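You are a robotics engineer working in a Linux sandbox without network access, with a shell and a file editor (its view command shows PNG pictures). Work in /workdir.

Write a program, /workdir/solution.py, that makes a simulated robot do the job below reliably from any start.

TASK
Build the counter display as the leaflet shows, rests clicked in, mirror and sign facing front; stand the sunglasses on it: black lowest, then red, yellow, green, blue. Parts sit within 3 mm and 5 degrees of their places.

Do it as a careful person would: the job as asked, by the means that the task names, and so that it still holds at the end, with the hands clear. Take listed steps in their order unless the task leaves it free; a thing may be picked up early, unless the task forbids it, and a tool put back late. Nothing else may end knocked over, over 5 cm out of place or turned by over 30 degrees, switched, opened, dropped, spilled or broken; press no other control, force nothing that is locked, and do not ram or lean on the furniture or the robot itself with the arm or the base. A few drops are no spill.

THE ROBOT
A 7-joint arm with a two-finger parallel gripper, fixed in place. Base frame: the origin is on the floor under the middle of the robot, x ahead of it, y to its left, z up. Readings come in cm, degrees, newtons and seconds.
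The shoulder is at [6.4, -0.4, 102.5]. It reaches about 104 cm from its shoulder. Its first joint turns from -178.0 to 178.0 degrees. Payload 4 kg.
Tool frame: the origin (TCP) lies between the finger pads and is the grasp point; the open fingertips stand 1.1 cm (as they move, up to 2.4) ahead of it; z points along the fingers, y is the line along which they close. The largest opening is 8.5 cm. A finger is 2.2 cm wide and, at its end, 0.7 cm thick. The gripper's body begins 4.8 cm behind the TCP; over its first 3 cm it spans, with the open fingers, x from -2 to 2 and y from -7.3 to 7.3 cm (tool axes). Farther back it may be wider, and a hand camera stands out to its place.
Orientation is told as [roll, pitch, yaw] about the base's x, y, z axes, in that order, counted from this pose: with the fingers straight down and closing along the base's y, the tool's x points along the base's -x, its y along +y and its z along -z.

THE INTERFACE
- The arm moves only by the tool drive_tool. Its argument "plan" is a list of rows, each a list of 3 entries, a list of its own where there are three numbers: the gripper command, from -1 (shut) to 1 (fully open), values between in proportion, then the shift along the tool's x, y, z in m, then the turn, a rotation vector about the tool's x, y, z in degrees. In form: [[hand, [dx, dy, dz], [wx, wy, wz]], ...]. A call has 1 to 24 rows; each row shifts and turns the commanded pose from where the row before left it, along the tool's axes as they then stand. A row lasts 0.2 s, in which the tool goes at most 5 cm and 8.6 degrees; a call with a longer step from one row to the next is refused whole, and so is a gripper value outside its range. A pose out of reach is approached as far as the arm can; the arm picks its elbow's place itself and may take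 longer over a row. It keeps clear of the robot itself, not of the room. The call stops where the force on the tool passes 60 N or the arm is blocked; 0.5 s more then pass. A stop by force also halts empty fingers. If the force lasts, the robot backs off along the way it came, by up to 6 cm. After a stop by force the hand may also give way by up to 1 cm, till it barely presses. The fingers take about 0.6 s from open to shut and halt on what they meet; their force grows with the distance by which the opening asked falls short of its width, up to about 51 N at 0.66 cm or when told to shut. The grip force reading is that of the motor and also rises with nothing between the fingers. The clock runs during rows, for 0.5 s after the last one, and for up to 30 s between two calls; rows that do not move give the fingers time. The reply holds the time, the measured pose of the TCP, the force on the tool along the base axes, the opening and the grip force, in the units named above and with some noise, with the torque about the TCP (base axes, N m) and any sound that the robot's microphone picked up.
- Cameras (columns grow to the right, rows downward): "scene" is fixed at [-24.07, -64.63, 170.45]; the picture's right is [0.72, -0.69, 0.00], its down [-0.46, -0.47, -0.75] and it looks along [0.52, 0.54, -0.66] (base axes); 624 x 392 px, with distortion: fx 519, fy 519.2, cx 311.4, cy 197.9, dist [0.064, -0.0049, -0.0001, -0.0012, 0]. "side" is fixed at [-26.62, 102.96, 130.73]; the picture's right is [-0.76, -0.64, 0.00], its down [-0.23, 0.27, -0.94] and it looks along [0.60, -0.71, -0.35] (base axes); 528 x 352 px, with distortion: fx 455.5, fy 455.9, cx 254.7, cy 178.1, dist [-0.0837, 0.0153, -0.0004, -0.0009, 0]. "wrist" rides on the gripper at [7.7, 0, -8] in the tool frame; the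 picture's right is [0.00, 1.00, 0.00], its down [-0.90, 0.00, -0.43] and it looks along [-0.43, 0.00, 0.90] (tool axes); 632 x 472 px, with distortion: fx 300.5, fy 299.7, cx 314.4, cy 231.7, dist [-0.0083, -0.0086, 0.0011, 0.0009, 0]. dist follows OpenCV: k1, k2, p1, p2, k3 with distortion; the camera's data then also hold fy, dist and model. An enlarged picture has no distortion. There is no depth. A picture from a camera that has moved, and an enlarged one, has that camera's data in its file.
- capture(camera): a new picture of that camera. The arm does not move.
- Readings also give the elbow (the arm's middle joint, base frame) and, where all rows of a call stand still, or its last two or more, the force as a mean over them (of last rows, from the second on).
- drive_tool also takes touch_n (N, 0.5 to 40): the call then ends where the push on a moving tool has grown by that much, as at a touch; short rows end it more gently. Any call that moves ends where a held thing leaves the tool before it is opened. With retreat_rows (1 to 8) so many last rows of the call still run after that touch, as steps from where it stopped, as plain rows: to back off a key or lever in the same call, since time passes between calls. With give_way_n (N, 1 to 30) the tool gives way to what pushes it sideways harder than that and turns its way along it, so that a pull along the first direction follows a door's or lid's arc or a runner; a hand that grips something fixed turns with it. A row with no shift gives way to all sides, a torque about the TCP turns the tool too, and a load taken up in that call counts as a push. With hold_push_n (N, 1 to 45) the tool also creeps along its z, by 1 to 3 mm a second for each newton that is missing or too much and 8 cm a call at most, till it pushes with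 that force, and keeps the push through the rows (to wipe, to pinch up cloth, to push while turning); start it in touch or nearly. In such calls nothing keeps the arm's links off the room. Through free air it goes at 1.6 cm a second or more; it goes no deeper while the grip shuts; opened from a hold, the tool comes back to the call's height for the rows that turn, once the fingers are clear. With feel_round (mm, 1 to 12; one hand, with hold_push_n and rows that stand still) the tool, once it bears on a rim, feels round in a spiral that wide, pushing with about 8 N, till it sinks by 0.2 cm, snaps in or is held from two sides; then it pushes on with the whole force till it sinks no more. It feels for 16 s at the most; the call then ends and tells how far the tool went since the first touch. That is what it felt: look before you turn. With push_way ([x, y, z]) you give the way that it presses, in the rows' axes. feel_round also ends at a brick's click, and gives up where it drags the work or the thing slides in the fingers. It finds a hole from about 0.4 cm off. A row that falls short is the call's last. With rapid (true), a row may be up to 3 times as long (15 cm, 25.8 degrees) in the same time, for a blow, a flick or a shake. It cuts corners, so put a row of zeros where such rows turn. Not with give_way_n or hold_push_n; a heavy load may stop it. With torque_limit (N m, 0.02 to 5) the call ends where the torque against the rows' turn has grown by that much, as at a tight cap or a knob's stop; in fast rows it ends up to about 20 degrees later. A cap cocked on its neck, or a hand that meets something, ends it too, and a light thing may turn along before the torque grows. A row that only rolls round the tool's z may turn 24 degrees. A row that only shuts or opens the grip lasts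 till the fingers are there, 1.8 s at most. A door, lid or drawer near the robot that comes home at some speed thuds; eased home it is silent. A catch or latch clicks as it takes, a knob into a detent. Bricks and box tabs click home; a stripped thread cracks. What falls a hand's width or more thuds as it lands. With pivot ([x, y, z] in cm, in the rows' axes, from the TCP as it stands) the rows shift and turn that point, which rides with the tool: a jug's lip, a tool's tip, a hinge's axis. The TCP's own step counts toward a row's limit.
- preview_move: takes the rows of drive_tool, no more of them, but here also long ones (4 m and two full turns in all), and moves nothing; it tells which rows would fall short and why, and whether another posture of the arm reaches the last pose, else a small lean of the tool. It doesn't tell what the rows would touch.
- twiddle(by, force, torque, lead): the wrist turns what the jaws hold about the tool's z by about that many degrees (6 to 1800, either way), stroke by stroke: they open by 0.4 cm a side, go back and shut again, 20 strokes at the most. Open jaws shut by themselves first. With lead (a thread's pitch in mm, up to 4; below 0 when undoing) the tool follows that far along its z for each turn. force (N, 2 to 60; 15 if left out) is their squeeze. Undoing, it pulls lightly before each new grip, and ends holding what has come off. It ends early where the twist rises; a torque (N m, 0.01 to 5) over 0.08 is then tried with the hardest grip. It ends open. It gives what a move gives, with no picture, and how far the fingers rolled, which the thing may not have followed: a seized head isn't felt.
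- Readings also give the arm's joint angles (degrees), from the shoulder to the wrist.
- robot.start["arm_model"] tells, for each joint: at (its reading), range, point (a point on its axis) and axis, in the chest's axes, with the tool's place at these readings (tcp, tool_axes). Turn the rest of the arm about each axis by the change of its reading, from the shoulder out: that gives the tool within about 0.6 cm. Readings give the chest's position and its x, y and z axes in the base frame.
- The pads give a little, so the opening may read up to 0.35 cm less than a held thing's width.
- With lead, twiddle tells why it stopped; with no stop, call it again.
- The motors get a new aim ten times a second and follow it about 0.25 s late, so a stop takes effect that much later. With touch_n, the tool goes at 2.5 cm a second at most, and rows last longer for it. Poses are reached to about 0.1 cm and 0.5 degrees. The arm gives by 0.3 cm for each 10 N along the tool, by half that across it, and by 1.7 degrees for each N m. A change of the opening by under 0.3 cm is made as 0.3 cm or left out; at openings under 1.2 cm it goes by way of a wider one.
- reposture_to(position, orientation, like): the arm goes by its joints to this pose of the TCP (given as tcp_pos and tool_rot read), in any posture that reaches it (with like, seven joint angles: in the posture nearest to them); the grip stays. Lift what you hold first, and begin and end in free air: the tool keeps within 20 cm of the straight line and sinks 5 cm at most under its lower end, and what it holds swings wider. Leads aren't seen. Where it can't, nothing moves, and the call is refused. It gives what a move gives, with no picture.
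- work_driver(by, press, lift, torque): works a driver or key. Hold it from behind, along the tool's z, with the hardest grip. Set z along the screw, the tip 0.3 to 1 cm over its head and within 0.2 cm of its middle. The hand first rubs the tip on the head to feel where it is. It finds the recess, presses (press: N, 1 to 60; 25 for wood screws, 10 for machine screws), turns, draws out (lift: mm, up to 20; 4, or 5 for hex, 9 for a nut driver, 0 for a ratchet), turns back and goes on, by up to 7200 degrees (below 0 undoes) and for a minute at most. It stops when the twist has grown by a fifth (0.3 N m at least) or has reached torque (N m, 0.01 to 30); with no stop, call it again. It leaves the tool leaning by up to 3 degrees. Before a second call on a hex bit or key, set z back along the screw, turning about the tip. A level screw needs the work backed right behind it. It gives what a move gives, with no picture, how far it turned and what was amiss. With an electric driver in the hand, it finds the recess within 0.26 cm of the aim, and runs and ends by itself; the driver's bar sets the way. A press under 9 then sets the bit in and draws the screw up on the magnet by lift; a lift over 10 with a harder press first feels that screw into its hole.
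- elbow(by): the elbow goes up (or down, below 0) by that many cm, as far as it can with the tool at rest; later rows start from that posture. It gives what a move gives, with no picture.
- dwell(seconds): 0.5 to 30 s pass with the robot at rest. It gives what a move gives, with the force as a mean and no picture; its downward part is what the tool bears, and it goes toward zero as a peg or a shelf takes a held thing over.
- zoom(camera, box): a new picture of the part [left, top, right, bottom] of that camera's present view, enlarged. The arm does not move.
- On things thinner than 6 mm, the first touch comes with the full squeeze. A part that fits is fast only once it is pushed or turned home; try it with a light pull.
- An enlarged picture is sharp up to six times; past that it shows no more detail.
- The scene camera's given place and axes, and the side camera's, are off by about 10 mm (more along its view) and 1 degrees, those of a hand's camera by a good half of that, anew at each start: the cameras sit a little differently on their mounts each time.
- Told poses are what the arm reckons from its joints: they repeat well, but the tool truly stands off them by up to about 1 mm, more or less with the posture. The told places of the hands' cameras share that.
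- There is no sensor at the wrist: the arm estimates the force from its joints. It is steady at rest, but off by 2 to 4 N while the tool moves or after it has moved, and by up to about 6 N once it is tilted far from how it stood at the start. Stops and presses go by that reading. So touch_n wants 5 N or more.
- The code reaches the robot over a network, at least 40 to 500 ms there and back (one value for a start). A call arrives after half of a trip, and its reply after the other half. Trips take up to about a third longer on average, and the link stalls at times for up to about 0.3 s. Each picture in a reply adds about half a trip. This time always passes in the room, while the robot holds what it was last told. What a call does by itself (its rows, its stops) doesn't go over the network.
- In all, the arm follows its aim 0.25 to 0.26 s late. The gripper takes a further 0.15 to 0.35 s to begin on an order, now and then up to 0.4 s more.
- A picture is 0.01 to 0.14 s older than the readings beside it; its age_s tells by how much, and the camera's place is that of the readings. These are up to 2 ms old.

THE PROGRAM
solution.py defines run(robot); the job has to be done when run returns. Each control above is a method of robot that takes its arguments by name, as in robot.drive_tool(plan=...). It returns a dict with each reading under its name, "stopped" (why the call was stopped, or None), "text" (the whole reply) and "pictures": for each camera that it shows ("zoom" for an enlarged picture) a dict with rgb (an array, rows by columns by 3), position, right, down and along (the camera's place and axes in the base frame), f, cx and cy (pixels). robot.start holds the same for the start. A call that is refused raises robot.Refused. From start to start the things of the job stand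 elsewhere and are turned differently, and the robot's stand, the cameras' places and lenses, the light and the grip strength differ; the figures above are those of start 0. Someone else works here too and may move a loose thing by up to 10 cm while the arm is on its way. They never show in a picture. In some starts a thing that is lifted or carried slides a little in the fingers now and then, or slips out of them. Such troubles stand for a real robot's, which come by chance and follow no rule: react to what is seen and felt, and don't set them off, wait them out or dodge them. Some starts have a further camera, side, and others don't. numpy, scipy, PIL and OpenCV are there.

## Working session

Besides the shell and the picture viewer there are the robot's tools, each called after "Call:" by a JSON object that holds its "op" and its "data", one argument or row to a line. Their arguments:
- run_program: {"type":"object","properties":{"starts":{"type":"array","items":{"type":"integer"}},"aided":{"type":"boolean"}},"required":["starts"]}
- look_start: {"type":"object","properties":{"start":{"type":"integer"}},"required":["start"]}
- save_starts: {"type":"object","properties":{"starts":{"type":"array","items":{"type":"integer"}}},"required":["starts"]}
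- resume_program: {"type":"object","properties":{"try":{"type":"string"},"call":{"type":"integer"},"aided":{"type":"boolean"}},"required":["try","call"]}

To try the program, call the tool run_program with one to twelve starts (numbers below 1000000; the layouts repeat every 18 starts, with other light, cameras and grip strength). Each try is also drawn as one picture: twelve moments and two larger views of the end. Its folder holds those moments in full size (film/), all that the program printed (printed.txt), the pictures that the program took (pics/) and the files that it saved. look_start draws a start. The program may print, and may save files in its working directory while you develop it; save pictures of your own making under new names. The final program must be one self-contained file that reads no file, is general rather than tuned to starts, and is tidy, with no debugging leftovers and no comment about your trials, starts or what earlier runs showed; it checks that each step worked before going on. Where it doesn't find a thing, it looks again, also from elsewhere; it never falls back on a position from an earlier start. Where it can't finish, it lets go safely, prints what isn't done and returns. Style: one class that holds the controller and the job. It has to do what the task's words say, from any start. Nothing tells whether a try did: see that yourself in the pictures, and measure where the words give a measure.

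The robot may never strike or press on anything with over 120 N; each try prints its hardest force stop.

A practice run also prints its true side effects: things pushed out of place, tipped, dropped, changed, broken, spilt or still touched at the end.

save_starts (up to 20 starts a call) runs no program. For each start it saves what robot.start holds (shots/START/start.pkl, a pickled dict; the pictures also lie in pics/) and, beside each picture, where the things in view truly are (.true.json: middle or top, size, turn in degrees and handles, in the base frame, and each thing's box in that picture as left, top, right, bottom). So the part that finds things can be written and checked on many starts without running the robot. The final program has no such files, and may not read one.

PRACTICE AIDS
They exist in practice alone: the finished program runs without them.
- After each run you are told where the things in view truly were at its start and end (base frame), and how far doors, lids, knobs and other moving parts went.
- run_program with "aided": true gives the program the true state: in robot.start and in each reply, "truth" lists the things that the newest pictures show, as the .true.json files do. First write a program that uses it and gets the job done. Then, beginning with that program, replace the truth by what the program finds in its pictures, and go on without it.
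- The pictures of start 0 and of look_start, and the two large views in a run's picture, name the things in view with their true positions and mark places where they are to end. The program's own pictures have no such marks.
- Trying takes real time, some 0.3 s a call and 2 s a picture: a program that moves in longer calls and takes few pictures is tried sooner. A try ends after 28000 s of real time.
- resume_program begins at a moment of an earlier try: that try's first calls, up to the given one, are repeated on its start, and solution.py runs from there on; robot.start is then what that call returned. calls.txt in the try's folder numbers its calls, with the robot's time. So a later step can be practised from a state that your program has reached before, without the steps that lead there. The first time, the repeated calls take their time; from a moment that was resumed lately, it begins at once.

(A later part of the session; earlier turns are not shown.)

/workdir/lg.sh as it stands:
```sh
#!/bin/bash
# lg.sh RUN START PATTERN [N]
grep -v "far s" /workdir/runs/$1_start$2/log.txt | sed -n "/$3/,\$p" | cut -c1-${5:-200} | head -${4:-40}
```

Call:
{"op": "run_program", "data": {
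  "starts": [19,21,23,26,30,31,32,33,34,35,25,28],
  "aided": true
}}

```text
start 19: the program ran to its end; ended at 819 s after 587 calls; force stops 0; side effects: none; picture: runs/034_start19/film.png
truly, at the start (base frame, cm): stepped side middle [55.1, 26.2, 84.3], turned -90.0 degrees; stepped side middle [55.1, -1.2, 84.3], turned -90.0 degrees; display shelf middle [39.8, 40.5, 75.6], turned -90.0 degrees; black display sunglasses middle [58.1, -12.7, 77.3], turned -90.0 degrees; display shelf middle [45.8, 40.5, 75.6], turned -90.0 degrees; red display sunglasses middle [40.1, -12.7, 77.3], turned -90.0 degrees; display shelf middle [51.8, 40.5, 75.6], turned -90.0 degrees; yellow display sunglasses middle [64.1, -12.7, 77.3], turned -90.0 degrees; display shelf middle [57.8, 40.5, 75.6], turned -90.0 degrees; green display sunglasses middle [46.1, -12.7, 77.3], turned -90.0 degrees; display shelf middle [65.1, 43.6, 75.6], turned 93.0 degrees; blue display sunglasses middle [52.1, -12.7, 77.3], turned -90.0 degrees; display mirror middle [69.8, -16.0, 80.5], turned -90.0 degrees; name sign middle [69.8, 40.5, 76.7], turned -90.0 degrees; nose rest middle [40.3, -25.5, 77.6], turned -90.0 degrees; nose rest middle [46.3, -25.5, 77.6], turned -90.0 degrees
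truly, at the end (base frame, cm): stepped side middle [56.2, 20.8, 84.7], turned -90.0 degrees; stepped side middle [56.3, 4.4, 84.7], turned -90.0 degrees; display shelf middle [60.1, 12.6, 87.2], turned -90.0 degrees; black display sunglasses middle [45.2, 12.4, 81.4], turned -90.0 degrees; display shelf middle [64.9, 12.6, 90.0], turned -90.0 degrees; red display sunglasses middle [50.0, 12.5, 84.2], turned -89.0 degrees; display shelf middle [50.5, 12.5, 81.6], turned -90.0 degrees; yellow display sunglasses middle [54.7, 12.5, 87.0], turned -89.0 degrees; display shelf middle [45.6, 12.5, 78.8], turned -90.0 degrees; green display sunglasses middle [59.6, 12.5, 89.8], turned -89.0 degrees; display shelf middle [55.2, 12.5, 84.4], turned -90.0 degrees; blue display sunglasses middle [64.4, 12.6, 92.6], turned -89.0 degrees; display mirror middle [68.3, 12.6, 95.8], turned -90.0 degrees; name sign middle [42.2, 12.5, 77.1], turned -90.0 degrees; nose rest middle [45.5, 12.5, 80.8], turned -90.0 degrees; nose rest middle [50.4, 12.5, 83.6], turned -90.0 degrees
notes ['nopick shelf t158', 'unseated sign 0 False t814'] real 1424

start 21: the program ran to its end; ended at 790 s after 542 calls; force stops 0; side effects: none; picture: runs/034_start21/film.png
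truly, at the start (base frame, cm): stepped side middle [60.1, 31.2, 84.3], turned -90.0 degrees; stepped side middle [60.1, 3.8, 84.3], turned -90.0 degrees; display shelf middle [44.8, 45.5, 75.6], turned -90.0 degrees; black display sunglasses middle [63.1, -7.7, 77.3], turned -90.0 degrees; display shelf middle [50.8, 45.5, 75.6], turned -90.0 degrees; red display sunglasses middle [45.1, -7.7, 77.3], turned -90.0 degrees; display shelf middle [56.8, 45.5, 75.6], turned -90.0 degrees; yellow display sunglasses middle [69.1, -7.7, 77.3], turned -90.0 degrees; display shelf middle [62.8, 45.5, 75.6], turned -90.0 degrees; green display sunglasses middle [51.1, -7.7, 77.3], turned -90.0 degrees; display shelf middle [68.8, 45.5, 75.6], turned -90.0 degrees; blue display sunglasses middle [57.1, -7.7, 77.3], turned -90.0 degrees; display mirror middle [74.8, -11.0, 80.5], turned -90.0 degrees; name sign middle [74.8, 45.5, 76.7], turned -90.0 degrees; nose rest middle [45.3, -20.5, 77.6], turned -90.0 degrees; nose rest middle [51.3, -20.5, 77.6], turned -90.0 degrees
truly, at the end (base frame, cm): stepped side middle [61.2, 25.8, 84.7], turned -90.0 degrees; stepped side middle [61.2, 9.4, 84.7], turned -90.0 degrees; display shelf middle [55.4, 17.6, 81.6], turned -90.0 degrees; black display sunglasses middle [50.2, 17.5, 81.4], turned -90.0 degrees; display shelf middle [50.6, 17.6, 78.8], turned -90.0 degrees; red display sunglasses middle [55.0, 17.5, 84.2], turned -89.0 degrees; display shelf middle [60.2, 17.6, 84.4], turned -90.0 degrees; yellow display sunglasses middle [59.8, 17.6, 87.0], turned -89.0 degrees; display shelf middle [65.0, 17.6, 87.2], turned -90.0 degrees; green display sunglasses middle [64.6, 17.5, 89.8], turned -89.0 degrees; display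 shelf middle [69.8, 17.5, 90.0], turned -90.0 degrees; blue display sunglasses middle [69.3, 17.6, 92.6], turned -89.0 degrees; display mirror middle [73.2, 17.5, 95.8], turned -90.0 degrees; name sign middle [47.1, 17.6, 77.1], turned -90.0 degrees; nose rest middle [50.5, 17.6, 80.8], turned -90.0 degrees; nose rest middle [55.3, 17.6, 83.6], turned -90.0 degrees
notes ['nopick shelf t175', 'unseated glasses 1 False t782', 'unseated glasses 3 False t782'] real 1366

start 23: the program ran to its end; ended at 900 s after 548 calls; force stops 0; side effects: none; picture: runs/034_start23/film.png
truly, at the start (base frame, cm): stepped side middle [60.1, 26.2, 84.3], turned -90.0 degrees; stepped side middle [60.1, -1.2, 84.3], turned -90.0 degrees; display shelf middle [44.8, 40.5, 75.6], turned -90.0 degrees; black display sunglasses middle [63.1, -12.7, 77.3], turned -90.0 degrees; display shelf middle [50.8, 40.5, 75.6], turned -90.0 degrees; red display sunglasses middle [45.1, -12.7, 77.3], turned -90.0 degrees; display shelf middle [56.8, 40.5, 75.6], turned -90.0 degrees; yellow display sunglasses middle [69.1, -12.7, 77.3], turned -90.0 degrees; display shelf middle [62.8, 40.5, 75.6], turned -90.0 degrees; green display sunglasses middle [51.1, -12.7, 77.3], turned -90.0 degrees; display shelf middle [68.8, 40.5, 75.6], turned -90.0 degrees; blue display sunglasses middle [57.1, -12.7, 77.3], turned -90.0 degrees; display mirror middle [74.8, -16.0, 80.5], turned -90.0 degrees; name sign middle [74.8, 40.5, 76.7], turned -90.0 degrees; nose rest middle [45.3, -25.5, 77.6], turned -90.0 degrees; nose rest middle [51.3, -25.5, 77.6], turned -90.0 degrees
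truly, at the end (base frame, cm): stepped side middle [61.2, 20.7, 84.7], turned -90.0 degrees; stepped side middle [61.2, 4.3, 84.7], turned -90.0 degrees; display shelf middle [55.4, 12.5, 81.6], turned -90.0 degrees; black display sunglasses middle [50.2, 12.4, 81.4], turned -90.0 degrees; display shelf middle [50.7, 12.5, 78.8], turned -90.0 degrees; red display sunglasses middle [55.0, 12.5, 84.2], turned -89.0 degrees; display shelf middle [60.2, 12.5, 84.4], turned -90.0 degrees; yellow display sunglasses middle [59.8, 12.5, 87.0], turned -90.0 degrees; display shelf middle [65.0, 12.5, 87.2], turned -90.0 degrees; green display sunglasses middle [64.6, 12.6, 89.8], turned -90.0 degrees; display shelf middle [69.8, 12.5, 90.0], turned -90.0 degrees; blue display sunglasses middle [69.3, 12.5, 92.6], turned -90.0 degrees; display mirror middle [73.2, 12.5, 95.8], turned -90.0 degrees; name sign middle [47.1, 12.5, 77.1], turned -90.0 degrees; nose rest middle [50.6, 12.5, 80.8], turned -90.0 degrees; nose rest middle [55.3, 12.5, 83.6], turned -90.0 degrees
notes [] real 1464

start 26: the program ran to its end; ended at 1003 s after 536 calls; force stops 0; side effects: none; picture: runs/034_start26/film.png
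truly, at the start (base frame, cm): stepped side middle [60.1, 21.2, 84.3], turned -90.0 degrees; stepped side middle [60.1, -6.2, 84.3], turned -90.0 degrees; display shelf middle [41.9, 34.1, 75.3], turned -89.0 degrees; black display sunglasses middle [63.1, -17.7, 77.3], turned -90.0 degrees; display shelf middle [49.6, 32.8, 75.6], turned 79.0 degrees; red display sunglasses middle [45.1, -17.7, 77.3], turned -90.0 degrees; display shelf middle [56.8, 35.5, 75.6], turned -90.0 degrees; yellow display sunglasses middle [69.1, -17.7, 77.3], turned -90.0 degrees; display shelf middle [62.8, 35.5, 75.6], turned -90.0 degrees; green display sunglasses middle [51.1, -17.7, 77.3], turned -90.0 degrees; display shelf middle [68.8, 35.5, 75.6], turned -90.0 degrees; blue display sunglasses middle [57.1, -17.7, 77.3], turned -90.0 degrees; display mirror middle [74.8, -21.0, 80.5], turned -90.0 degrees; name sign middle [74.8, 35.5, 76.7], turned -90.0 degrees; nose rest middle [45.3, -30.5, 77.6], turned -90.0 degrees; nose rest middle [51.3, -30.5, 77.6], turned -90.0 degrees
truly, at the end (base frame, cm): stepped side middle [61.3, 15.8, 84.7], turned -90.0 degrees; stepped side middle [61.4, -0.7, 84.7], turned -90.0 degrees; display shelf middle [65.1, 7.6, 87.2], turned -90.0 degrees; black display sunglasses middle [50.4, 7.5, 81.4], turned -90.0 degrees; display shelf middle [50.8, 7.6, 78.8], turned -90.0 degrees; red display sunglasses middle [55.1, 7.4, 84.2], turned -89.0 degrees; display shelf middle [55.6, 7.6, 81.6], turned -90.0 degrees; yellow display sunglasses middle [60.0, 7.4, 87.0], turned -90.0 degrees; display shelf middle [60.4, 7.6, 84.4], turned -90.0 degrees; green display sunglasses middle [64.7, 7.5, 89.8], turned -89.0 degrees; display shelf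 middle [69.9, 7.6, 90.0], turned -90.0 degrees; blue display sunglasses middle [69.4, 7.5, 92.6], turned -90.0 degrees; display mirror middle [73.4, 7.6, 95.8], turned -90.0 degrees; name sign middle [47.3, 7.5, 77.1], turned -90.0 degrees; nose rest middle [50.7, 7.6, 80.8], turned -90.0 degrees; nose rest middle [55.5, 7.6, 83.6], turned -90.0 degrees
notes ['nopick shelf t295', 'nopick shelf t312'] real 1597

start 30: the program ran to its end; ended at 669 s after 519 calls; force stops 0; side effects: none; picture: runs/034_start30/film.png
truly, at the start (base frame, cm): stepped side middle [50.1, 16.2, 84.3], turned -90.0 degrees; stepped side middle [50.1, -11.2, 84.3], turned -90.0 degrees; display shelf middle [34.8, 30.5, 75.6], turned -90.0 degrees; black display sunglasses middle [53.1, -22.7, 77.3], turned -90.0 degrees; display shelf middle [40.8, 30.5, 75.6], turned -90.0 degrees; red display sunglasses middle [35.1, -22.7, 77.3], turned -90.0 degrees; display shelf middle [46.8, 30.5, 75.6], turned -90.0 degrees; yellow display sunglasses middle [59.1, -22.7, 77.3], turned -90.0 degrees; display shelf middle [52.8, 30.5, 75.6], turned -90.0 degrees; green display sunglasses middle [41.1, -22.7, 77.3], turned -90.0 degrees; display shelf middle [58.8, 30.5, 75.6], turned -90.0 degrees; blue display sunglasses middle [47.1, -22.7, 77.3], turned -90.0 degrees; display mirror middle [64.8, -26.0, 80.5], turned -90.0 degrees; name sign middle [64.8, 30.5, 76.7], turned -90.0 degrees; nose rest middle [35.3, -35.5, 77.6], turned -90.0 degrees; nose rest middle [41.3, -35.5, 77.6], turned -90.0 degrees
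truly, at the end (base frame, cm): stepped side middle [51.1, 10.7, 84.7], turned -90.0 degrees; stepped side middle [51.2, -5.7, 84.7], turned -90.0 degrees; display shelf middle [40.6, 2.6, 78.8], turned -90.0 degrees; black display sunglasses middle [40.1, 2.4, 81.4], turned -90.0 degrees; display shelf middle [45.4, 2.6, 81.6], turned -90.0 degrees; red display sunglasses middle [44.9, 2.5, 84.2], turned -89.0 degrees; display shelf middle [59.7, 2.5, 90.0], turned -90.0 degrees; yellow display sunglasses middle [49.7, 2.5, 87.0], turned -90.0 degrees; display shelf middle [55.0, 2.6, 87.2], turned -90.0 degrees; green display sunglasses middle [54.5, 2.6, 89.8], turned -90.0 degrees; display shelf middle [50.2, 2.6, 84.4], turned -90.0 degrees; blue display sunglasses middle [59.3, 2.6, 92.6], turned -88.0 degrees; display mirror middle [63.2, 2.6, 95.8], turned -90.0 degrees; name sign middle [37.1, 2.5, 77.1], turned -90.0 degrees; nose rest middle [40.5, 2.6, 80.8], turned -90.0 degrees; nose rest middle [45.3, 2.6, 83.6], turned -90.0 degrees
notes ['nopick shelf t189'] real 1173

start 31: the program ran to its end; ended at 736 s after 575 calls; force stops 0; side effects: none; picture: runs/034_start31/film.png
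truly, at the start (base frame, cm): stepped side middle [65.1, 21.2, 84.3], turned -90.0 degrees; stepped side middle [65.1, -6.2, 84.3], turned -90.0 degrees; display shelf middle [49.8, 35.5, 75.6], turned -90.0 degrees; black display sunglasses middle [68.1, -17.7, 77.3], turned -90.0 degrees; display shelf middle [55.8, 35.5, 75.6], turned -90.0 degrees; red display sunglasses middle [50.1, -17.7, 77.3], turned -90.0 degrees; display shelf middle [60.9, 32.3, 75.6], turned -87.0 degrees; yellow display sunglasses middle [74.1, -17.7, 77.3], turned -90.0 degrees; display shelf middle [67.8, 35.5, 75.6], turned -90.0 degrees; green display sunglasses middle [56.1, -17.7, 77.3], turned -90.0 degrees; display shelf middle [73.8, 35.5, 75.6], turned -90.0 degrees; blue display sunglasses middle [62.1, -17.7, 77.3], turned -90.0 degrees; display mirror middle [79.8, -21.0, 80.5], turned -90.0 degrees; name sign middle [79.8, 35.5, 76.7], turned -90.0 degrees; nose rest middle [50.3, -30.5, 77.6], turned -90.0 degrees; nose rest middle [56.3, -30.5, 77.6], turned -90.0 degrees
truly, at the end (base frame, cm): stepped side middle [66.3, 15.8, 84.7], turned -90.0 degrees; stepped side middle [66.3, -0.6, 84.7], turned -90.0 degrees; display shelf middle [55.8, 7.6, 78.8], turned -90.0 degrees; black display sunglasses middle [55.3, 7.5, 81.4], turned -90.0 degrees; display shelf middle [74.9, 7.5, 90.0], turned -90.0 degrees; red display sunglasses middle [60.1, 7.5, 84.2], turned -90.0 degrees; display shelf middle [70.2, 7.6, 87.2], turned -90.0 degrees; yellow display sunglasses middle [64.9, 7.6, 87.0], turned -89.0 degrees; display shelf middle [60.6, 7.5, 81.6], turned -90.0 degrees; green display sunglasses middle [69.7, 7.6, 89.8], turned -89.0 degrees; display shelf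 middle [65.4, 7.6, 84.4], turned -90.0 degrees; blue display sunglasses middle [74.4, 7.6, 92.6], turned -90.0 degrees; display mirror middle [78.3, 7.6, 95.8], turned -90.0 degrees; name sign middle [52.2, 7.5, 77.1], turned -90.0 degrees; nose rest middle [55.7, 7.6, 80.8], turned -90.0 degrees; nose rest middle [60.5, 7.5, 83.6], turned -90.0 degrees
notes ['SLIP shelf t160', 'noclick t418', 'SLIP glasses t570'] real 1357

start 32: the program ran to its end; ended at 1350 s after 782 calls; force stops 0; side effects: none; picture: runs/034_start32/film.png
truly, at the start (base frame, cm): stepped side middle [50.1, 26.2, 84.3], turned -90.0 degrees; stepped side middle [50.1, -1.2, 84.3], turned -90.0 degrees; display shelf middle [34.8, 40.5, 75.6], turned -90.0 degrees; black display sunglasses middle [53.1, -12.7, 77.3], turned -90.0 degrees; display shelf middle [40.8, 40.5, 75.6], turned -90.0 degrees; red display sunglasses middle [35.1, -12.7, 77.3], turned -90.0 degrees; display shelf middle [46.8, 40.5, 75.6], turned -90.0 degrees; yellow display sunglasses middle [59.1, -12.7, 77.3], turned -90.0 degrees; display shelf middle [52.8, 40.5, 75.6], turned -90.0 degrees; green display sunglasses middle [41.1, -12.7, 77.3], turned -90.0 degrees; display shelf middle [58.8, 40.5, 75.6], turned -90.0 degrees; blue display sunglasses middle [47.1, -12.7, 77.3], turned -90.0 degrees; display mirror middle [64.8, -16.0, 80.5], turned -90.0 degrees; name sign middle [64.8, 40.5, 76.7], turned -90.0 degrees; nose rest middle [37.1, -23.5, 75.9], turned 20.0 degrees; nose rest middle [41.3, -25.5, 77.6], turned -90.0 degrees
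truly, at the end (base frame, cm): stepped side middle [51.0, 20.8, 84.7], turned -90.0 degrees; stepped side middle [51.0, 4.4, 84.7], turned -90.0 degrees; display shelf middle [45.2, 12.6, 81.6], turned -90.0 degrees; black display sunglasses middle [40.0, 12.6, 81.4], turned -90.0 degrees; display shelf middle [40.4, 12.7, 78.8], turned -90.0 degrees; red display sunglasses middle [44.8, 12.6, 84.2], turned -90.0 degrees; display shelf middle [50.0, 12.6, 84.4], turned -90.0 degrees; yellow display sunglasses middle [49.6, 12.7, 87.0], turned -90.0 degrees; display shelf middle [54.8, 12.6, 87.2], turned -90.0 degrees; green display sunglasses middle [54.3, 12.6, 89.8], turned -90.0 degrees; display shelf middle [59.6, 12.6, 90.0], turned -90.0 degrees; blue display sunglasses middle [59.2, 12.5, 92.6], turned -89.0 degrees; display mirror middle [63.0, 12.6, 95.8], turned -90.0 degrees; name sign middle [36.9, 12.6, 77.1], turned -90.0 degrees; nose rest middle [59.5, 12.6, 92.0], turned -90.0 degrees; nose rest middle [40.3, 12.7, 80.8], turned -90.0 degrees
notes ['retry rest t528', 'retry rest t554', 'retry rest t584', 'retry rest t610', 'retry rest t640', 'retry rest t659', 'lost mirror t697', 'retry rest t792', 'retry rest t812', 'retry rest t832', 'retry rest t858', 'retry rest t888', 'retry rest t915'] real 2393

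start 33: the program ran to its end; ended at 1147 s after 727 calls; force stops 0; side effects: none; picture: runs/034_start33/film.png
truly, at the start (base frame, cm): stepped side middle [55.1, 26.2, 84.3], turned -90.0 degrees; stepped side middle [55.1, -1.2, 84.3], turned -90.0 degrees; display shelf middle [39.8, 40.5, 75.6], turned -90.0 degrees; black display sunglasses middle [58.1, -12.7, 77.3], turned -90.0 degrees; display shelf middle [45.8, 40.5, 75.6], turned -90.0 degrees; red display sunglasses middle [40.1, -12.7, 77.3], turned -90.0 degrees; display shelf middle [51.8, 40.5, 75.6], turned -90.0 degrees; yellow display sunglasses middle [64.1, -12.7, 77.3], turned -90.0 degrees; display shelf middle [57.8, 40.5, 75.6], turned -90.0 degrees; green display sunglasses middle [46.1, -12.7, 77.3], turned -90.0 degrees; display shelf middle [63.8, 40.5, 75.6], turned -90.0 degrees; blue display sunglasses middle [52.1, -12.7, 77.3], turned -90.0 degrees; display mirror middle [69.8, -16.0, 80.5], turned -90.0 degrees; name sign middle [69.8, 40.5, 76.7], turned -90.0 degrees; nose rest middle [40.3, -25.5, 77.6], turned -90.0 degrees; nose rest middle [45.1, -23.2, 75.9], turned -49.0 degrees
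truly, at the end (base frame, cm): stepped side middle [56.3, 21.2, 84.7], turned -90.0 degrees; stepped side middle [56.3, 4.8, 84.7], turned -90.0 degrees; display shelf middle [50.5, 13.0, 81.6], turned -90.0 degrees; black display sunglasses middle [45.3, 13.0, 81.4], turned -90.0 degrees; display shelf middle [45.7, 13.0, 78.8], turned -90.0 degrees; red display sunglasses middle [50.1, 13.1, 84.2], turned -89.0 degrees; display shelf middle [60.1, 13.0, 87.2], turned -90.0 degrees; yellow display sunglasses middle [54.9, 13.0, 87.0], turned -90.0 degrees; display shelf middle [55.3, 13.0, 84.4], turned -90.0 degrees; green display sunglasses middle [59.6, 13.0, 89.8], turned -89.0 degrees; display shelf middle [64.9, 13.0, 90.0], turned -90.0 degrees; blue display sunglasses middle [64.4, 12.9, 92.6], turned -89.0 degrees; display mirror middle [68.3, 13.0, 95.8], turned -90.0 degrees; name sign middle [42.2, 13.1, 77.1], turned -90.0 degrees; nose rest middle [45.6, 13.0, 80.8], turned -90.0 degrees; nose rest middle [60.0, 13.0, 89.2], turned -90.0 degrees
notes ['nopick rest t456', 'nopick rest t466', 'nopick rest t533', 'retry rest t583', 'retry rest t610', 'retry rest t638', 'retry rest t662', 'retry rest t689', 'retry rest t716', 'retry rest t860', 'retry rest t887'] real 2126

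start 34: the program ran to its end; ended at 1018 s after 597 calls; force stops 0; side effects: none; picture: runs/034_start34/film.png
truly, at the start (base frame, cm): stepped side middle [60.1, 26.2, 84.3], turned -90.0 degrees; stepped side middle [60.1, -1.2, 84.3], turned -90.0 degrees; display shelf middle [44.8, 40.5, 75.6], turned -90.0 degrees; black display sunglasses middle [63.1, -12.7, 77.3], turned -90.0 degrees; display shelf middle [50.8, 40.5, 75.6], turned -90.0 degrees; red display sunglasses middle [45.1, -12.7, 77.3], turned -90.0 degrees; display shelf middle [56.8, 40.5, 75.6], turned -90.0 degrees; yellow display sunglasses middle [69.1, -12.7, 77.3], turned -90.0 degrees; display shelf middle [62.8, 40.5, 75.6], turned -90.0 degrees; green display sunglasses middle [51.1, -12.7, 77.3], turned -90.0 degrees; display shelf middle [68.8, 40.5, 75.6], turned -90.0 degrees; blue display sunglasses middle [57.1, -12.7, 77.3], turned -90.0 degrees; display mirror middle [74.8, -16.0, 80.5], turned -90.0 degrees; name sign middle [74.8, 40.5, 76.7], turned -90.0 degrees; nose rest middle [45.3, -25.5, 77.6], turned -90.0 degrees; nose rest middle [51.3, -25.5, 77.6], turned -90.0 degrees
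truly, at the end (base frame, cm): stepped side middle [61.2, 20.8, 84.7], turned -90.0 degrees; stepped side middle [61.2, 4.3, 84.7], turned -90.0 degrees; display shelf middle [50.6, 12.6, 78.8], turned -90.0 degrees; black display sunglasses middle [50.2, 12.5, 81.4], turned -90.0 degrees; display shelf middle [55.5, 12.5, 81.6], turned -90.0 degrees; red display sunglasses middle [55.0, 12.4, 84.2], turned -89.0 degrees; display shelf middle [60.3, 12.5, 84.4], turned -90.0 degrees; yellow display sunglasses middle [59.8, 12.5, 87.0], turned -90.0 degrees; display shelf middle [65.1, 12.6, 87.2], turned -90.0 degrees; green display sunglasses middle [64.6, 12.6, 89.8], turned -90.0 degrees; display shelf middle [69.8, 12.6, 90.0], turned -90.0 degrees; blue display sunglasses middle [69.3, 12.6, 92.6], turned -90.0 degrees; display mirror middle [73.3, 12.5, 95.8], turned -90.0 degrees; name sign middle [47.2, 12.6, 77.1], turned -90.0 degrees; nose rest middle [50.5, 12.6, 80.8], turned -90.0 degrees; nose rest middle [55.4, 12.5, 83.6], turned -90.0 degrees
notes ['SLIP rest t381', 'noclick t565', 'SLIP glasses t858', 'nopick glasses t887'] real 1671

start 35: the program ran to its end; ended at 1019 s after 603 calls; force stops 0; side effects: none; picture: runs/034_start35/film.png
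truly, at the start (base frame, cm): stepped side middle [60.1, 31.2, 84.3], turned -90.0 degrees; stepped side middle [60.1, 3.8, 84.3], turned -90.0 degrees; display shelf middle [44.8, 45.5, 75.6], turned -90.0 degrees; black display sunglasses middle [63.1, -7.7, 77.3], turned -90.0 degrees; display shelf middle [50.8, 45.5, 75.6], turned -90.0 degrees; red display sunglasses middle [45.1, -7.7, 77.3], turned -90.0 degrees; display shelf middle [56.8, 45.5, 75.6], turned -90.0 degrees; yellow display sunglasses middle [69.1, -7.7, 77.3], turned -90.0 degrees; display shelf middle [62.8, 45.5, 75.6], turned -90.0 degrees; green display sunglasses middle [51.1, -7.7, 77.3], turned -90.0 degrees; display shelf middle [68.8, 45.5, 75.6], turned -90.0 degrees; blue display sunglasses middle [57.1, -7.7, 77.3], turned -90.0 degrees; display mirror middle [74.8, -11.0, 80.5], turned -90.0 degrees; name sign middle [74.8, 45.5, 76.7], turned -90.0 degrees; nose rest middle [45.3, -20.5, 77.6], turned -90.0 degrees; nose rest middle [51.3, -20.5, 77.6], turned -90.0 degrees
truly, at the end (base frame, cm): stepped side middle [61.2, 25.7, 84.7], turned -90.0 degrees; stepped side middle [61.2, 9.3, 84.7], turned -90.0 degrees; display shelf middle [55.4, 17.6, 81.6], turned -90.0 degrees; black display sunglasses middle [50.2, 17.4, 81.4], turned -90.0 degrees; display shelf middle [50.7, 17.5, 78.8], turned -90.0 degrees; red display sunglasses middle [55.0, 17.5, 84.2], turned -89.0 degrees; display shelf middle [60.3, 17.5, 84.4], turned -90.0 degrees; yellow display sunglasses middle [59.8, 17.5, 87.0], turned -90.0 degrees; display shelf middle [65.0, 17.5, 87.2], turned -90.0 degrees; green display sunglasses middle [64.6, 17.5, 89.8], turned -89.0 degrees; display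 shelf middle [69.8, 17.6, 90.0], turned -90.0 degrees; blue display sunglasses middle [69.3, 17.6, 92.6], turned -89.0 degrees; display mirror middle [73.2, 17.5, 95.8], turned -90.0 degrees; name sign middle [47.1, 17.5, 77.1], turned -90.0 degrees; nose rest middle [50.6, 17.5, 80.8], turned -90.0 degrees; nose rest middle [55.3, 17.6, 83.6], turned -90.0 degrees
notes ['nopick rest t537', 'nopick rest t596', 'nopick rest t615', 'retry mirror t781'] real 1597

start 25: the program ran to its end; ended at 1332 s after 475 calls; force stops 0; side effects: none; picture: runs/034_start25/film.png
truly, at the start (base frame, cm): stepped side middle [45.1, 31.2, 84.3], turned -90.0 degrees; stepped side middle [45.1, 3.8, 84.3], turned -90.0 degrees; display shelf middle [29.5, 47.7, 75.6], turned 89.0 degrees; black display sunglasses middle [48.1, -7.7, 77.3], turned -90.0 degrees; display shelf middle [35.8, 45.5, 75.6], turned -90.0 degrees; red display sunglasses middle [30.1, -7.7, 77.3], turned -90.0 degrees; display shelf middle [41.8, 45.5, 75.6], turned -90.0 degrees; yellow display sunglasses middle [54.1, -7.7, 77.3], turned -90.0 degrees; display shelf middle [49.0, 47.6, 75.6], turned -93.0 degrees; green display sunglasses middle [36.1, -7.7, 77.3], turned -90.0 degrees; display shelf middle [54.9, 46.0, 75.6], turned -89.0 degrees; blue display sunglasses middle [42.1, -7.7, 77.3], turned -90.0 degrees; display mirror middle [59.8, -11.0, 80.5], turned -90.0 degrees; name sign middle [59.8, 45.5, 76.7], turned -90.0 degrees; nose rest middle [30.3, -20.5, 77.6], turned -90.0 degrees; nose rest middle [36.3, -20.5, 77.6], turned -90.0 degrees
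truly, at the end (base frame, cm): stepped side middle [46.4, 27.1, 76.8], turned -90.0 degrees; stepped side middle [46.2, 25.7, 84.7], turned -90.0 degrees; display shelf middle [29.5, 47.7, 75.6], turned 89.0 degrees; black display sunglasses middle [48.2, -7.7, 77.3], turned -90.0 degrees; display shelf middle [35.8, 45.5, 75.6], turned -90.0 degrees; red display sunglasses middle [30.2, -7.7, 77.3], turned -90.0 degrees; display shelf middle [41.8, 45.5, 75.6], turned -90.0 degrees; yellow display sunglasses middle [54.2, -7.7, 77.3], turned -90.0 degrees; display shelf middle [49.0, 47.6, 75.6], turned -93.0 degrees; green display sunglasses middle [36.2, -7.7, 77.3], turned -90.0 degrees; display shelf middle [54.1, 48.5, 75.6], turned -92.0 degrees; blue display sunglasses middle [42.2, -7.7, 77.3], turned -90.0 degrees; display mirror middle [59.8, -11.0, 80.5], turned -90.0 degrees; name sign middle [59.8, 45.5, 76.7], turned -90.0 degrees; nose rest middle [30.3, -20.5, 77.6], turned -90.0 degrees; nose rest middle [36.3, -20.5, 77.6], turned -90.0 degrees
Not done: side 2, shelf 1, shelf 2, shelf 3, shelf 4, shelf 5, rest 1, rest 2, rest 3, rest 4, rest 5, sign 1, mirror 1, glasses 1, glasses 2, glasses 3, glasses 4, glasses 5
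notes ['SLIP side t83', 'lost side t94', 'lost side t148', 'retry side t218', 'retry side t243', 'retry side t273', 'retry side t298', 'retry side t328', 'retry side t353', 'lost side t402', 'lost side t457', 'retry side t527', 'retry side t553', 'retry side t582'] real 3867

start 28: the program ran to its end; ended at 747 s after 525 calls; force stops 0; side effects: none; picture: runs/034_start28/film.png
truly, at the start (base frame, cm): stepped side middle [55.1, 26.2, 84.3], turned -90.0 degrees; stepped side middle [55.1, -1.2, 84.3], turned -90.0 degrees; display shelf middle [38.7, 34.7, 75.6], turned 86.0 degrees; black display sunglasses middle [58.1, -12.7, 77.3], turned -90.0 degrees; display shelf middle [45.8, 40.5, 75.6], turned -90.0 degrees; red display sunglasses middle [40.1, -12.7, 77.3], turned -90.0 degrees; display shelf middle [51.8, 40.5, 75.6], turned -90.0 degrees; yellow display sunglasses middle [64.1, -12.7, 77.3], turned -90.0 degrees; display shelf middle [57.8, 40.5, 75.6], turned -90.0 degrees; green display sunglasses middle [46.1, -12.7, 77.3], turned -90.0 degrees; display shelf middle [63.8, 40.5, 75.6], turned -90.0 degrees; blue display sunglasses middle [52.1, -12.7, 77.3], turned -90.0 degrees; display mirror middle [69.8, -16.0, 80.5], turned -90.0 degrees; name sign middle [69.8, 40.5, 76.7], turned -90.0 degrees; nose rest middle [40.3, -25.5, 77.6], turned -90.0 degrees; nose rest middle [46.3, -25.5, 77.6], turned -90.0 degrees
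truly, at the end (base frame, cm): stepped side middle [56.2, 20.8, 84.7], turned -90.0 degrees; stepped side middle [56.2, 4.4, 84.7], turned -90.0 degrees; display shelf middle [60.0, 12.6, 87.2], turned -90.0 degrees; black display sunglasses middle [45.1, 12.4, 81.4], turned -90.0 degrees; display shelf middle [45.6, 12.6, 78.8], turned -90.0 degrees; red display sunglasses middle [50.0, 12.6, 84.2], turned -90.0 degrees; display shelf middle [50.5, 12.6, 81.6], turned -90.0 degrees; yellow display sunglasses middle [54.7, 12.5, 87.0], turned -90.0 degrees; display shelf middle [55.2, 12.5, 84.4], turned -90.0 degrees; green display sunglasses middle [59.6, 12.5, 89.8], turned -90.0 degrees; display shelf middle [64.8, 12.6, 90.0], turned -90.0 degrees; blue display sunglasses middle [64.3, 12.6, 92.6], turned -89.0 degrees; display mirror middle [68.2, 12.6, 95.8], turned -90.0 degrees; name sign middle [42.2, 12.5, 77.1], turned -90.0 degrees; nose rest middle [45.5, 12.6, 80.8], turned -90.0 degrees; nose rest middle [50.4, 12.6, 83.6], turned -90.0 degrees
notes ['noclick t436'] real 1373
```

```bash
cd /workdir; grep -n "MOVE\|! t" runs/034_start32/log.txt | grep -v "shelf\|side\|glasses" | cut -c1-215 | head -30
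```

```text
180:MOVE t298 c190 rest 0 from [-8.96 -37.98 0.89 | -0.0 -0.0 0.1] grip 1.2 [-0.8   0.    0.85] dir [ 0.  0. -1.] cam [-1.  0.  0.] tilts 0 0 cost 0.0 
195:   ! t342.4 [39.53, 12.61, 82.29] [-8.5, -3.2, 36.3] w 1.19 ['heard: snap']
202:MOVE t348 c220 rest 1 from [-2.96 -37.97 0.90 | -0.0 -0.0 -0.4] grip 1.2 [-0.8   0.    0.85] dir [ 0.  0. -1.] cam [ 1. -0.  0.] tilts 0 0 cost 0.0 
217:   ! t385.5 [44.28, 12.6, 85.0] [-9.1, -2.7, 34.9] w 1.19 ['heard: snap']
224:MOVE t392 c250 rest 2 from [3.04 -37.96 0.89 | -0.0 -0.0 -0.3] grip 1.2 [-0.8   0.    0.85] dir [ 0.  0. -1.] cam [ 1. -0.  0.] tilts 0 0 cost 0.0 
239:   ! t424.6 [49.1, 12.6, 87.83] [-10.4, -1.8, 32.8] w 1.19 ['heard: snap']
246:MOVE t433 c279 rest 3 from [9.03 -37.97 0.90 | -0.0 -0.1 -0.3] grip 1.2 [-0.8   0.    0.85] dir [ 0.  0. -1.] cam [ 1. -0.  0.] tilts 0 0 cost 0.0 
261:   ! t466.3 [53.94, 12.66, 90.62] [-10.2, -2.1, 34.6] w 1.19 ['heard: snap']
268:MOVE t474 c308 rest 4 from [-13.81 -34.35 0.99 | -106.3 -90.0 -144.3] grip 2.8 [0.33 0.   0.7 ] dir [-0.98  0.   -0.21] cam [-0.  0.  1.] tilts 0 0 cost 23.5 stage [-15.00 -38.00 0.90 | 0.0 0.0 180.0]
341:MOVE t740 c427 rest 4 from [-13.87 -34.30 1.09 | -23.5 -89.7 133.7] grip 2.8 [0.33 0.   0.7 ] dir [-0.98  0.   -0.21] cam [ 0. -0. -1.] tilts 0 0 cost 23.5 stage [-15.00 -38.00 0.90 | 0.0 0.0 180.0]
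404:MOVE t973 c535 rest 4 from [-14.05 -34.37 1.11 | -75.1 -89.8 -174.4] grip 2.8 [0.33 0.   1.4 ] dir [-0.98  0.   -0.21] cam [-0.  0.  1.] tilts 0 0 cost 23.5 stage [-15.00 -38.00 0.90 | 0.0 0.0 180.0]
420:   ! t1021.1 [27.28, -25.37, 102.38] [-2.5, 1.6, 1.3] w 3.67 ['out of reach, approached as far as the arm can: row 6 (row 6: joint 6, 7 at']
425:MOVE t1039 c567 rest 4 from [-15.24 -37.97 0.95 | -0.0 -0.0 180.0] grip 1.2 [-0.8   0.    0.85] dir [ 0.  0. -1.] cam [ 1. -0.  0.] tilts 0 0 cost 0.0 
440:   ! t1079.4 [58.82, 12.73, 93.42] [-9.7, -1.2, 36.2] w 1.19 ['heard: snap']
447:MOVE t1089 c601 sign 0 from [14.48 27.97 0.10 | 0.0 -0.0 -0.1] grip 0.3 [ 0.   -2.34  2.67] dir [ 0.    0.21 -0.98] cam [-0. -1. -0.] tilts 9 0 cost 12.0 
467:MOVE t1124 c624 mirror 0 from [14.64 -28.53 0.13 | 0.0 -0.1 0.3] grip 0.3 [ 0.   -3.   10.25] dir [ 0.  0. -1.] cam [-0. -1.  0.] tilts 0 0 cost 0.8 
```

View /workdir/runs/034_start25/film.png

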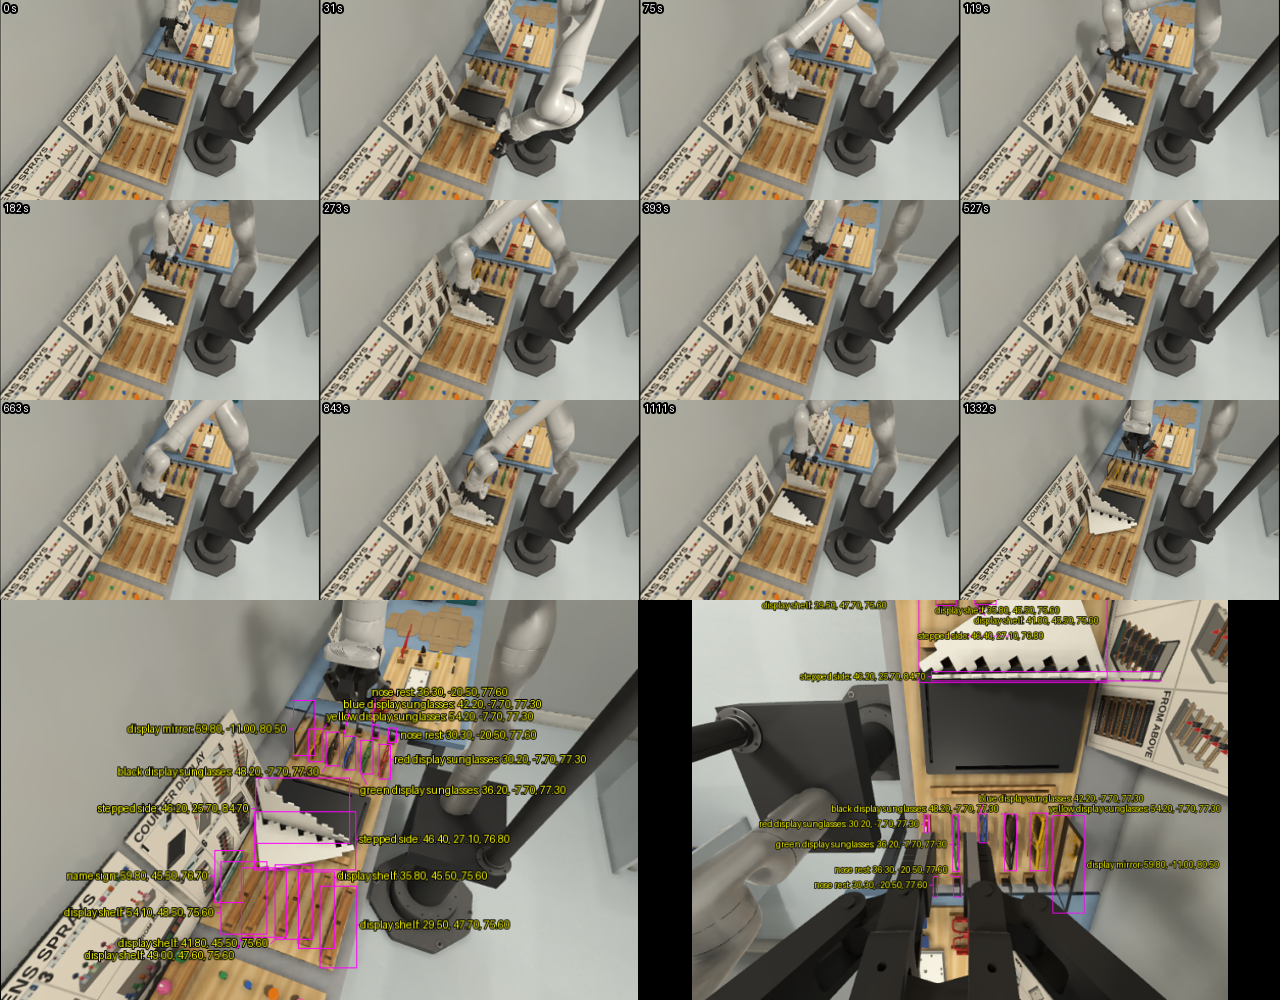

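```bash
cd /workdir && sed -n 268,425p runs/034_start32/log.txt | grep -v "far s\|   v[0-9]" | cut -c1-150 | head -60
```

```text
MOVE t474 c308 rest 4 from [-13.81 -34.35 0.99 | -106.3 -90.0 -144.3] grip 2.8 [0.33 0.   0.7 ] dir [-0.98  0.   -0.21] cam [-0.  0.  1.] tilts 0 0 co
   seen rest True 0.86/0.84 197 [0.01 -0.01 -0.06 | 0.3 0.1 0.0] TRUE[ 0.12 -0.13  0.02] y20 t90
   seen rest True 0.88/0.86 200 [0.01 0.01 0.00 | 0.1 0.1 0.0] TRUE[ 0.13 -0.12  0.01] y20 t90
   picked True w 2.8 F [ 0.4  0.7 -1.7]
   held True 0.62/0.49 0.70/0.58 141  [0.05 -0.05 0.24 | 0.2 0.8 0.3] TRUE[ 0.12 -0.   -0.15] y90 t1
   held True 0.72/0.59 0.72/0.59 178  [-0.00 0.03 -0.01 | -0.1 -0.2 -0.1] TRUE[ 0.12 -0.01 -0.08] y90 t1
   lowered left 0.68 F [4.9 1.4 9.4] lat [-0.69 -0.14]
   held True 0.61/0.27 0.67/0.46 174  [-0.08 0.01 -0.15 | -0.1 -1.0 -0.0] TRUE[-0.06  0.04  0.07] y90 t1
   lowered left 0.54 F [0.2 0.8 9.4] lat [0.08 0.18]
   held True 0.71/0.58 0.72/0.59 143  [0.00 -0.01 0.04 | 0.1 0.6 0.1] TRUE[-0.03  0.03 -0.05] y90 t1
   held True 0.73/0.58 0.75/0.62 172  [0.01 0.03 0.02 | -0.1 0.1 -0.1] TRUE[-0.02  0.06  0.02] y90 t0
   lowered left 0.60 F [3.5 4.2 7.7] lat [ 0.18 -0.11]
   held True 0.63/0.32 0.65/0.50 170  [0.02 0.00 -0.01 | -0.0 0.2 0.1] TRUE[-0.06  0.06 -0.06] y91 t0
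   lowered left 0.58 F [6.3 5.9 7.9] lat [ 0.06 -0.26]
   held True 0.62/0.37 0.67/0.54 142  [0.09 -0.03 0.15 | 0.1 1.2 0.2] TRUE[ 0.17  0.04 -0.15] y90 t0
   held True 0.69/0.57 0.69/0.56 174  [0.00 0.00 -0.01 | -0.0 -0.1 0.0] TRUE[ 0.18 -0.03 -0.11] y90 t2
   lowered left 0.73 F [5.9 5.6 8. ] lat [ 0.16 -0.19]
   held True 0.64/0.39 0.59/0.36 174  [-0.02 0.02 0.02 | -0.1 -0.1 -0.2] TRUE[ 0.11  0.01 -0.2 ] y90 t1
   ! t659.1 [32.4, -25.33, 77.41] [-2.1, -0.4, 2.5] w 2.8 ['stopped in row 4: it sank and bears again, or is held from two sides; the c']
   lowered left 0.73 F [ 1.4 -1.7 -0.7] lat [-0.26  0.1 ]
   held True 0.61/0.50 0.70/0.62 164  [-0.05 0.01 -0.24 | -0.5 -0.4 0.1] TRUE[ 0.06 -0.1  -0.01] y20 t91
   held True 0.72/0.64 0.73/0.64 191  [-0.01 0.01 0.01 | -0.3 -0.1 0.1] TRUE[ 0.12 -0.05 -0.06] y20 t91
   lowered left 0.07 F [ 0.8 -0.9  0.5] lat [-0.02 -0.03]
  stock not mirror False 0.76/0.71 19 [-0.01 -0.02 0.01 | -0.0 -0.1 0.4] TRUE[-0.14 -0.07  0.03] y-90 t2
  stock not mirror False 0.76/0.71 19 [0.00 -0.02 0.01 | -0.0 -0.1 0.3] 
STOCK False 3 v72
  stock mirror  None 
STOCK True 9 v78
  stock mirror  [14.39 -28.66 0.10 | -0.0 -0.9 1.2] TRUE[0.09 0.09 0.03] y-90 t2
MOVE t740 c427 rest 4 from [-13.87 -34.30 1.09 | -23.5 -89.7 133.7] grip 2.8 [0.33 0.   0.7 ] dir [-0.98  0.   -0.21] cam [ 0. -0. -1.] tilts 0 0 cost
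   seen rest True 0.78/0.75 224 [-0.02 0.04 0.04 | 0.1 -0.1 0.0] TRUE[ 0.08  0.03 -0.04] y20 t90
   seen rest True 0.78/0.75 224 [-0.01 0.01 -0.00 | 0.0 -0.1 0.0] TRUE[ 0.09  0.03 -0.03] y20 t90
   picked True w 2.8 F [ 0.3 -0.7 -1.6]
   held True 0.59/0.54 0.66/0.59 144  [-0.03 -0.03 0.18 | 0.2 0.0 0.1] TRUE[-0.02 -0.03 -0.09] y90 t0
   held True 0.65/0.56 0.65/0.57 186  [0.01 -0.01 -0.02 | 0.1 -0.1 0.0] TRUE[ 0.04  0.01 -0.12] y89 t0
   lowered left 0.53 F [-6.4  2.2  9.6] lat [0.12 0.39]
   held True 0.55/0.26 0.68/0.63 187  [0.29 -0.01 -0.11 | -0.0 -2.1 0.0] TRUE[ 0.25 -0.02 -0.02] y89 t0
   ! t811.5 [32.62, -25.3, 77.25] [-1.7, 1.4, 1.9] w 2.8 ['stopped in row 4: it sank and bears again, or is held from two sides; the c']
   lowered left 0.48 F [ 0.  -0.6  0.5] lat [-0.11  0.18]
   held True 0.69/0.64 0.69/0.64 141  [0.00 0.02 -0.01 | -0.1 0.1 -0.1] TRUE[ 0.22 -0.02  0.02] y90 t3
   held True 0.69/0.62 0.68/0.63 180  [-0.00 -0.03 0.04 | 0.0 0.0 0.1] TRUE[ 0.28 -0.07 -0.01] y90 t2
   ! t831.5 [32.84, -25.48, 77.31] [-2.5, 2.1, 2.2] w 2.8 ['stopped in row 4: it sank and bears again, or is held from two sides; the c']
   lowered left 0.56 F [ 0.3  0.5 -0.2] lat [0.11 0.01]
   held True 0.63/0.36 0.64/0.55 186  [0.01 -0.00 -0.02 | -0.0 -0.1 -0.0] TRUE[ 0.27 -0.05 -0.06] y90 t2
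   lowered left 0.46 F [ 0.2 -1.1  8.5] lat [-0.33  0.28]
   held True 0.63/0.50 0.68/0.61 145  [-0.18 0.00 0.12 | 0.0 1.3 0.0] TRUE[ 0.06 -0.   -0.13] y90 t3
   held True 0.62/0.56 0.65/0.57 193  [-0.00 0.04 0.03 | -0.1 0.1 -0.1] TRUE[ 0.02 -0.04 -0.13] y90 t1
   lowered left 0.59 F [-4.3 -4.7  8.5] lat [-0.11  0.16]
   held True 0.67/0.57 0.67/0.57 183  [-0.01 0.00 -0.04 | 0.0 -0.4 -0.0] TRUE[ 0.04  0.02 -0.07] y90 t1
   lowered left 0.54 F [-1.9  1.5  9.9] lat [-0.37  0.14]
   held True 0.24/0.09 0.63/0.44 182  [-0.03 -0.02 -0.52 | -0.1 -2.5 0.1] TRUE[ 0.01 -0.07 -0.03] y21 t91
   held True 0.57/0.36 0.58/0.36 205  [0.00 0.01 -0.01 | -0.1 0.0 0.0] TRUE[-0.   -0.09 -0.01] y20 t89
   lowered left 0.03 F [0.7 2.4 6.6] lat [-0.03 -0.  ]
STOCK True 3 v94
MOVE t973 c535 rest 4 from [-14.05 -34.37 1.11 | -75.1 -89.8 -174.4] grip 2.8 [0.33 0.   1.4 ] dir [-0.98  0.   -0.21] cam [-0.  0.  1.] tilts 0 0 cos
   seen rest True 0.84/0.80 196 [-0.02 -0.02 -0.05 | 0.0 0.2 0.0] TRUE[ 0.12 -0.12 -0.07] y21 t90
   seen rest True 0.88/0.87 201 [-0.03 0.01 0.00 | 0.1 0.2 0.0] TRUE[ 0.13 -0.11 -0.04] y21 t90
   picked True w 2.8 F [ 0.8  1.5 -2.6]
   held True 0.73/0.59 0.75/0.63 127  [-0.06 0.00 0.12 | 0.0 -0.2 -0.0] TRUE[ 0.02  0.01 -0.03] y90 t0
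   held True 0.75/0.65 0.75/0.65 156  [0.00 -0.03 -0.00 | 0.1 -0.3 0.1] TRUE[ 0.01  0.04 -0.01] y90 t1
```

```bash
cd /workdir && ./lg.sh 034 33 "MOVE t4[34].* rest" 400 200 | grep -v "   v[0-9]" | sed -n '/rest 3/,/MOVE.*sign/p' | cut -c1-190 | grep -v "^   disp" | head -75
```

```text
(no output)
```

```bash
cd /workdir && grep -n "MOVE.*rest\|MOVE.*sign" runs/034_start33/log.txt | cut -c1-220
```

```text
181:MOVE t280 c193 rest 0 from [-14.97 -38.04 0.90 | -0.0 -0.0 -0.1] grip 1.2 [-0.8   0.    0.85] dir [ 0.  0. -1.] cam [ 1. -0.  0.] tilts 0 0 cost 0.0 
203:MOVE t314 c219 rest 1 from [-2.97 -38.03 0.90 | -0.0 -0.0 -0.2] grip 1.2 [-0.8   0.    0.85] dir [ 0.  0. -1.] cam [ 1. -0.  0.] tilts 0 0 cost 0.0 
225:MOVE t348 c246 rest 2 from [9.06 -38.04 0.87 | -0.0 -0.1 -0.3] grip 1.2 [-0.8   0.    0.85] dir [ 0.  0. -1.] cam [ 1. -0.  0.] tilts 0 0 cost 3.2 
247:MOVE t385 c274 rest 3 from [-8.87 -34.64 0.98 | 132.7 -90.0 -91.9] grip 2.8 [0.56 0.   0.7 ] dir [-0.91  0.   -0.42] cam [-0.  0.  1.] tilts 0 0 cost 22.4 stage [-9.00 -38.00 0.90 | 0.0 0.0 180.0]
269:MOVE t453 c305 rest 3 from [-9.00 -38.00 0.90 | 0.0 0.0 180.0] grip 1.2 [-0.8   0.    0.85] dir [ 0.  0. -1.] cam [ 1. -0.  0.] tilts 0 0 cost 0.0 
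280:MOVE t464 c313 rest 3 from [-9.00 -38.00 0.90 | 0.0 0.0 180.0] grip 1.2 [-0.8   0.    0.85] dir [ 0.  0. -1.] cam [ 1. -0.  0.] tilts 0 0 cost 0.0 
290:MOVE t478 c322 rest 3 from [-9.03 -38.21 0.92 | -0.0 -0.0 179.5] grip 1.2 [-0.8   0.    0.85] dir [ 0.  0. -1.] cam [ 1. -0.  0.] tilts 0 0 cost 0.0 
312:MOVE t522 c354 rest 4 from [5.40 -36.69 0.95 | -149.9 -89.9 -137.6] grip 2.8 [0.33 0.   0.7 ] dir [-0.98  0.   -0.21] cam [-0.  0.  1.] tilts 0 0 cost 23.5 stage [-15.00 -38.00 0.90 | 0.0 0.0 180.0]
316:MOVE t533 c358 rest 4 from [5.95 -36.86 0.94 | 27.4 -90.0 31.2] grip 2.8 [0.33 0.   0.7 ] dir [-0.98  0.   -0.21] cam [-0.  0.  1.] tilts 0 0 cost 23.5 stage [-15.00 -38.00 0.90 | 0.0 0.0 180.0]
379:MOVE t751 c463 rest 4 from [5.98 -37.09 0.98 | 0.1 -89.8 57.1] grip 2.8 [0.33 0.   0.7 ] dir [-0.98  0.   -0.21] cam [ 0. -0. -1.] tilts 0 0 cost 23.5 stage [-15.00 -38.00 0.90 | 0.0 0.0 180.0]
400:MOVE t815 c494 rest 4 from [-14.84 -37.53 0.91 | 0.0 0.0 -179.7] grip 1.2 [-0.8   0.    0.85] dir [ 0.  0. -1.] cam [ 1. -0.  0.] tilts 0 0 cost 0.0 
439:MOVE t910 c551 sign 0 from [14.52 28.01 0.10 | 0.0 -0.0 -0.0] grip 0.3 [ 0.   -2.34  2.67] dir [ 0.    0.21 -0.98] cam [-0. -1. -0.] tilts 9 0 cost 10.8 
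```

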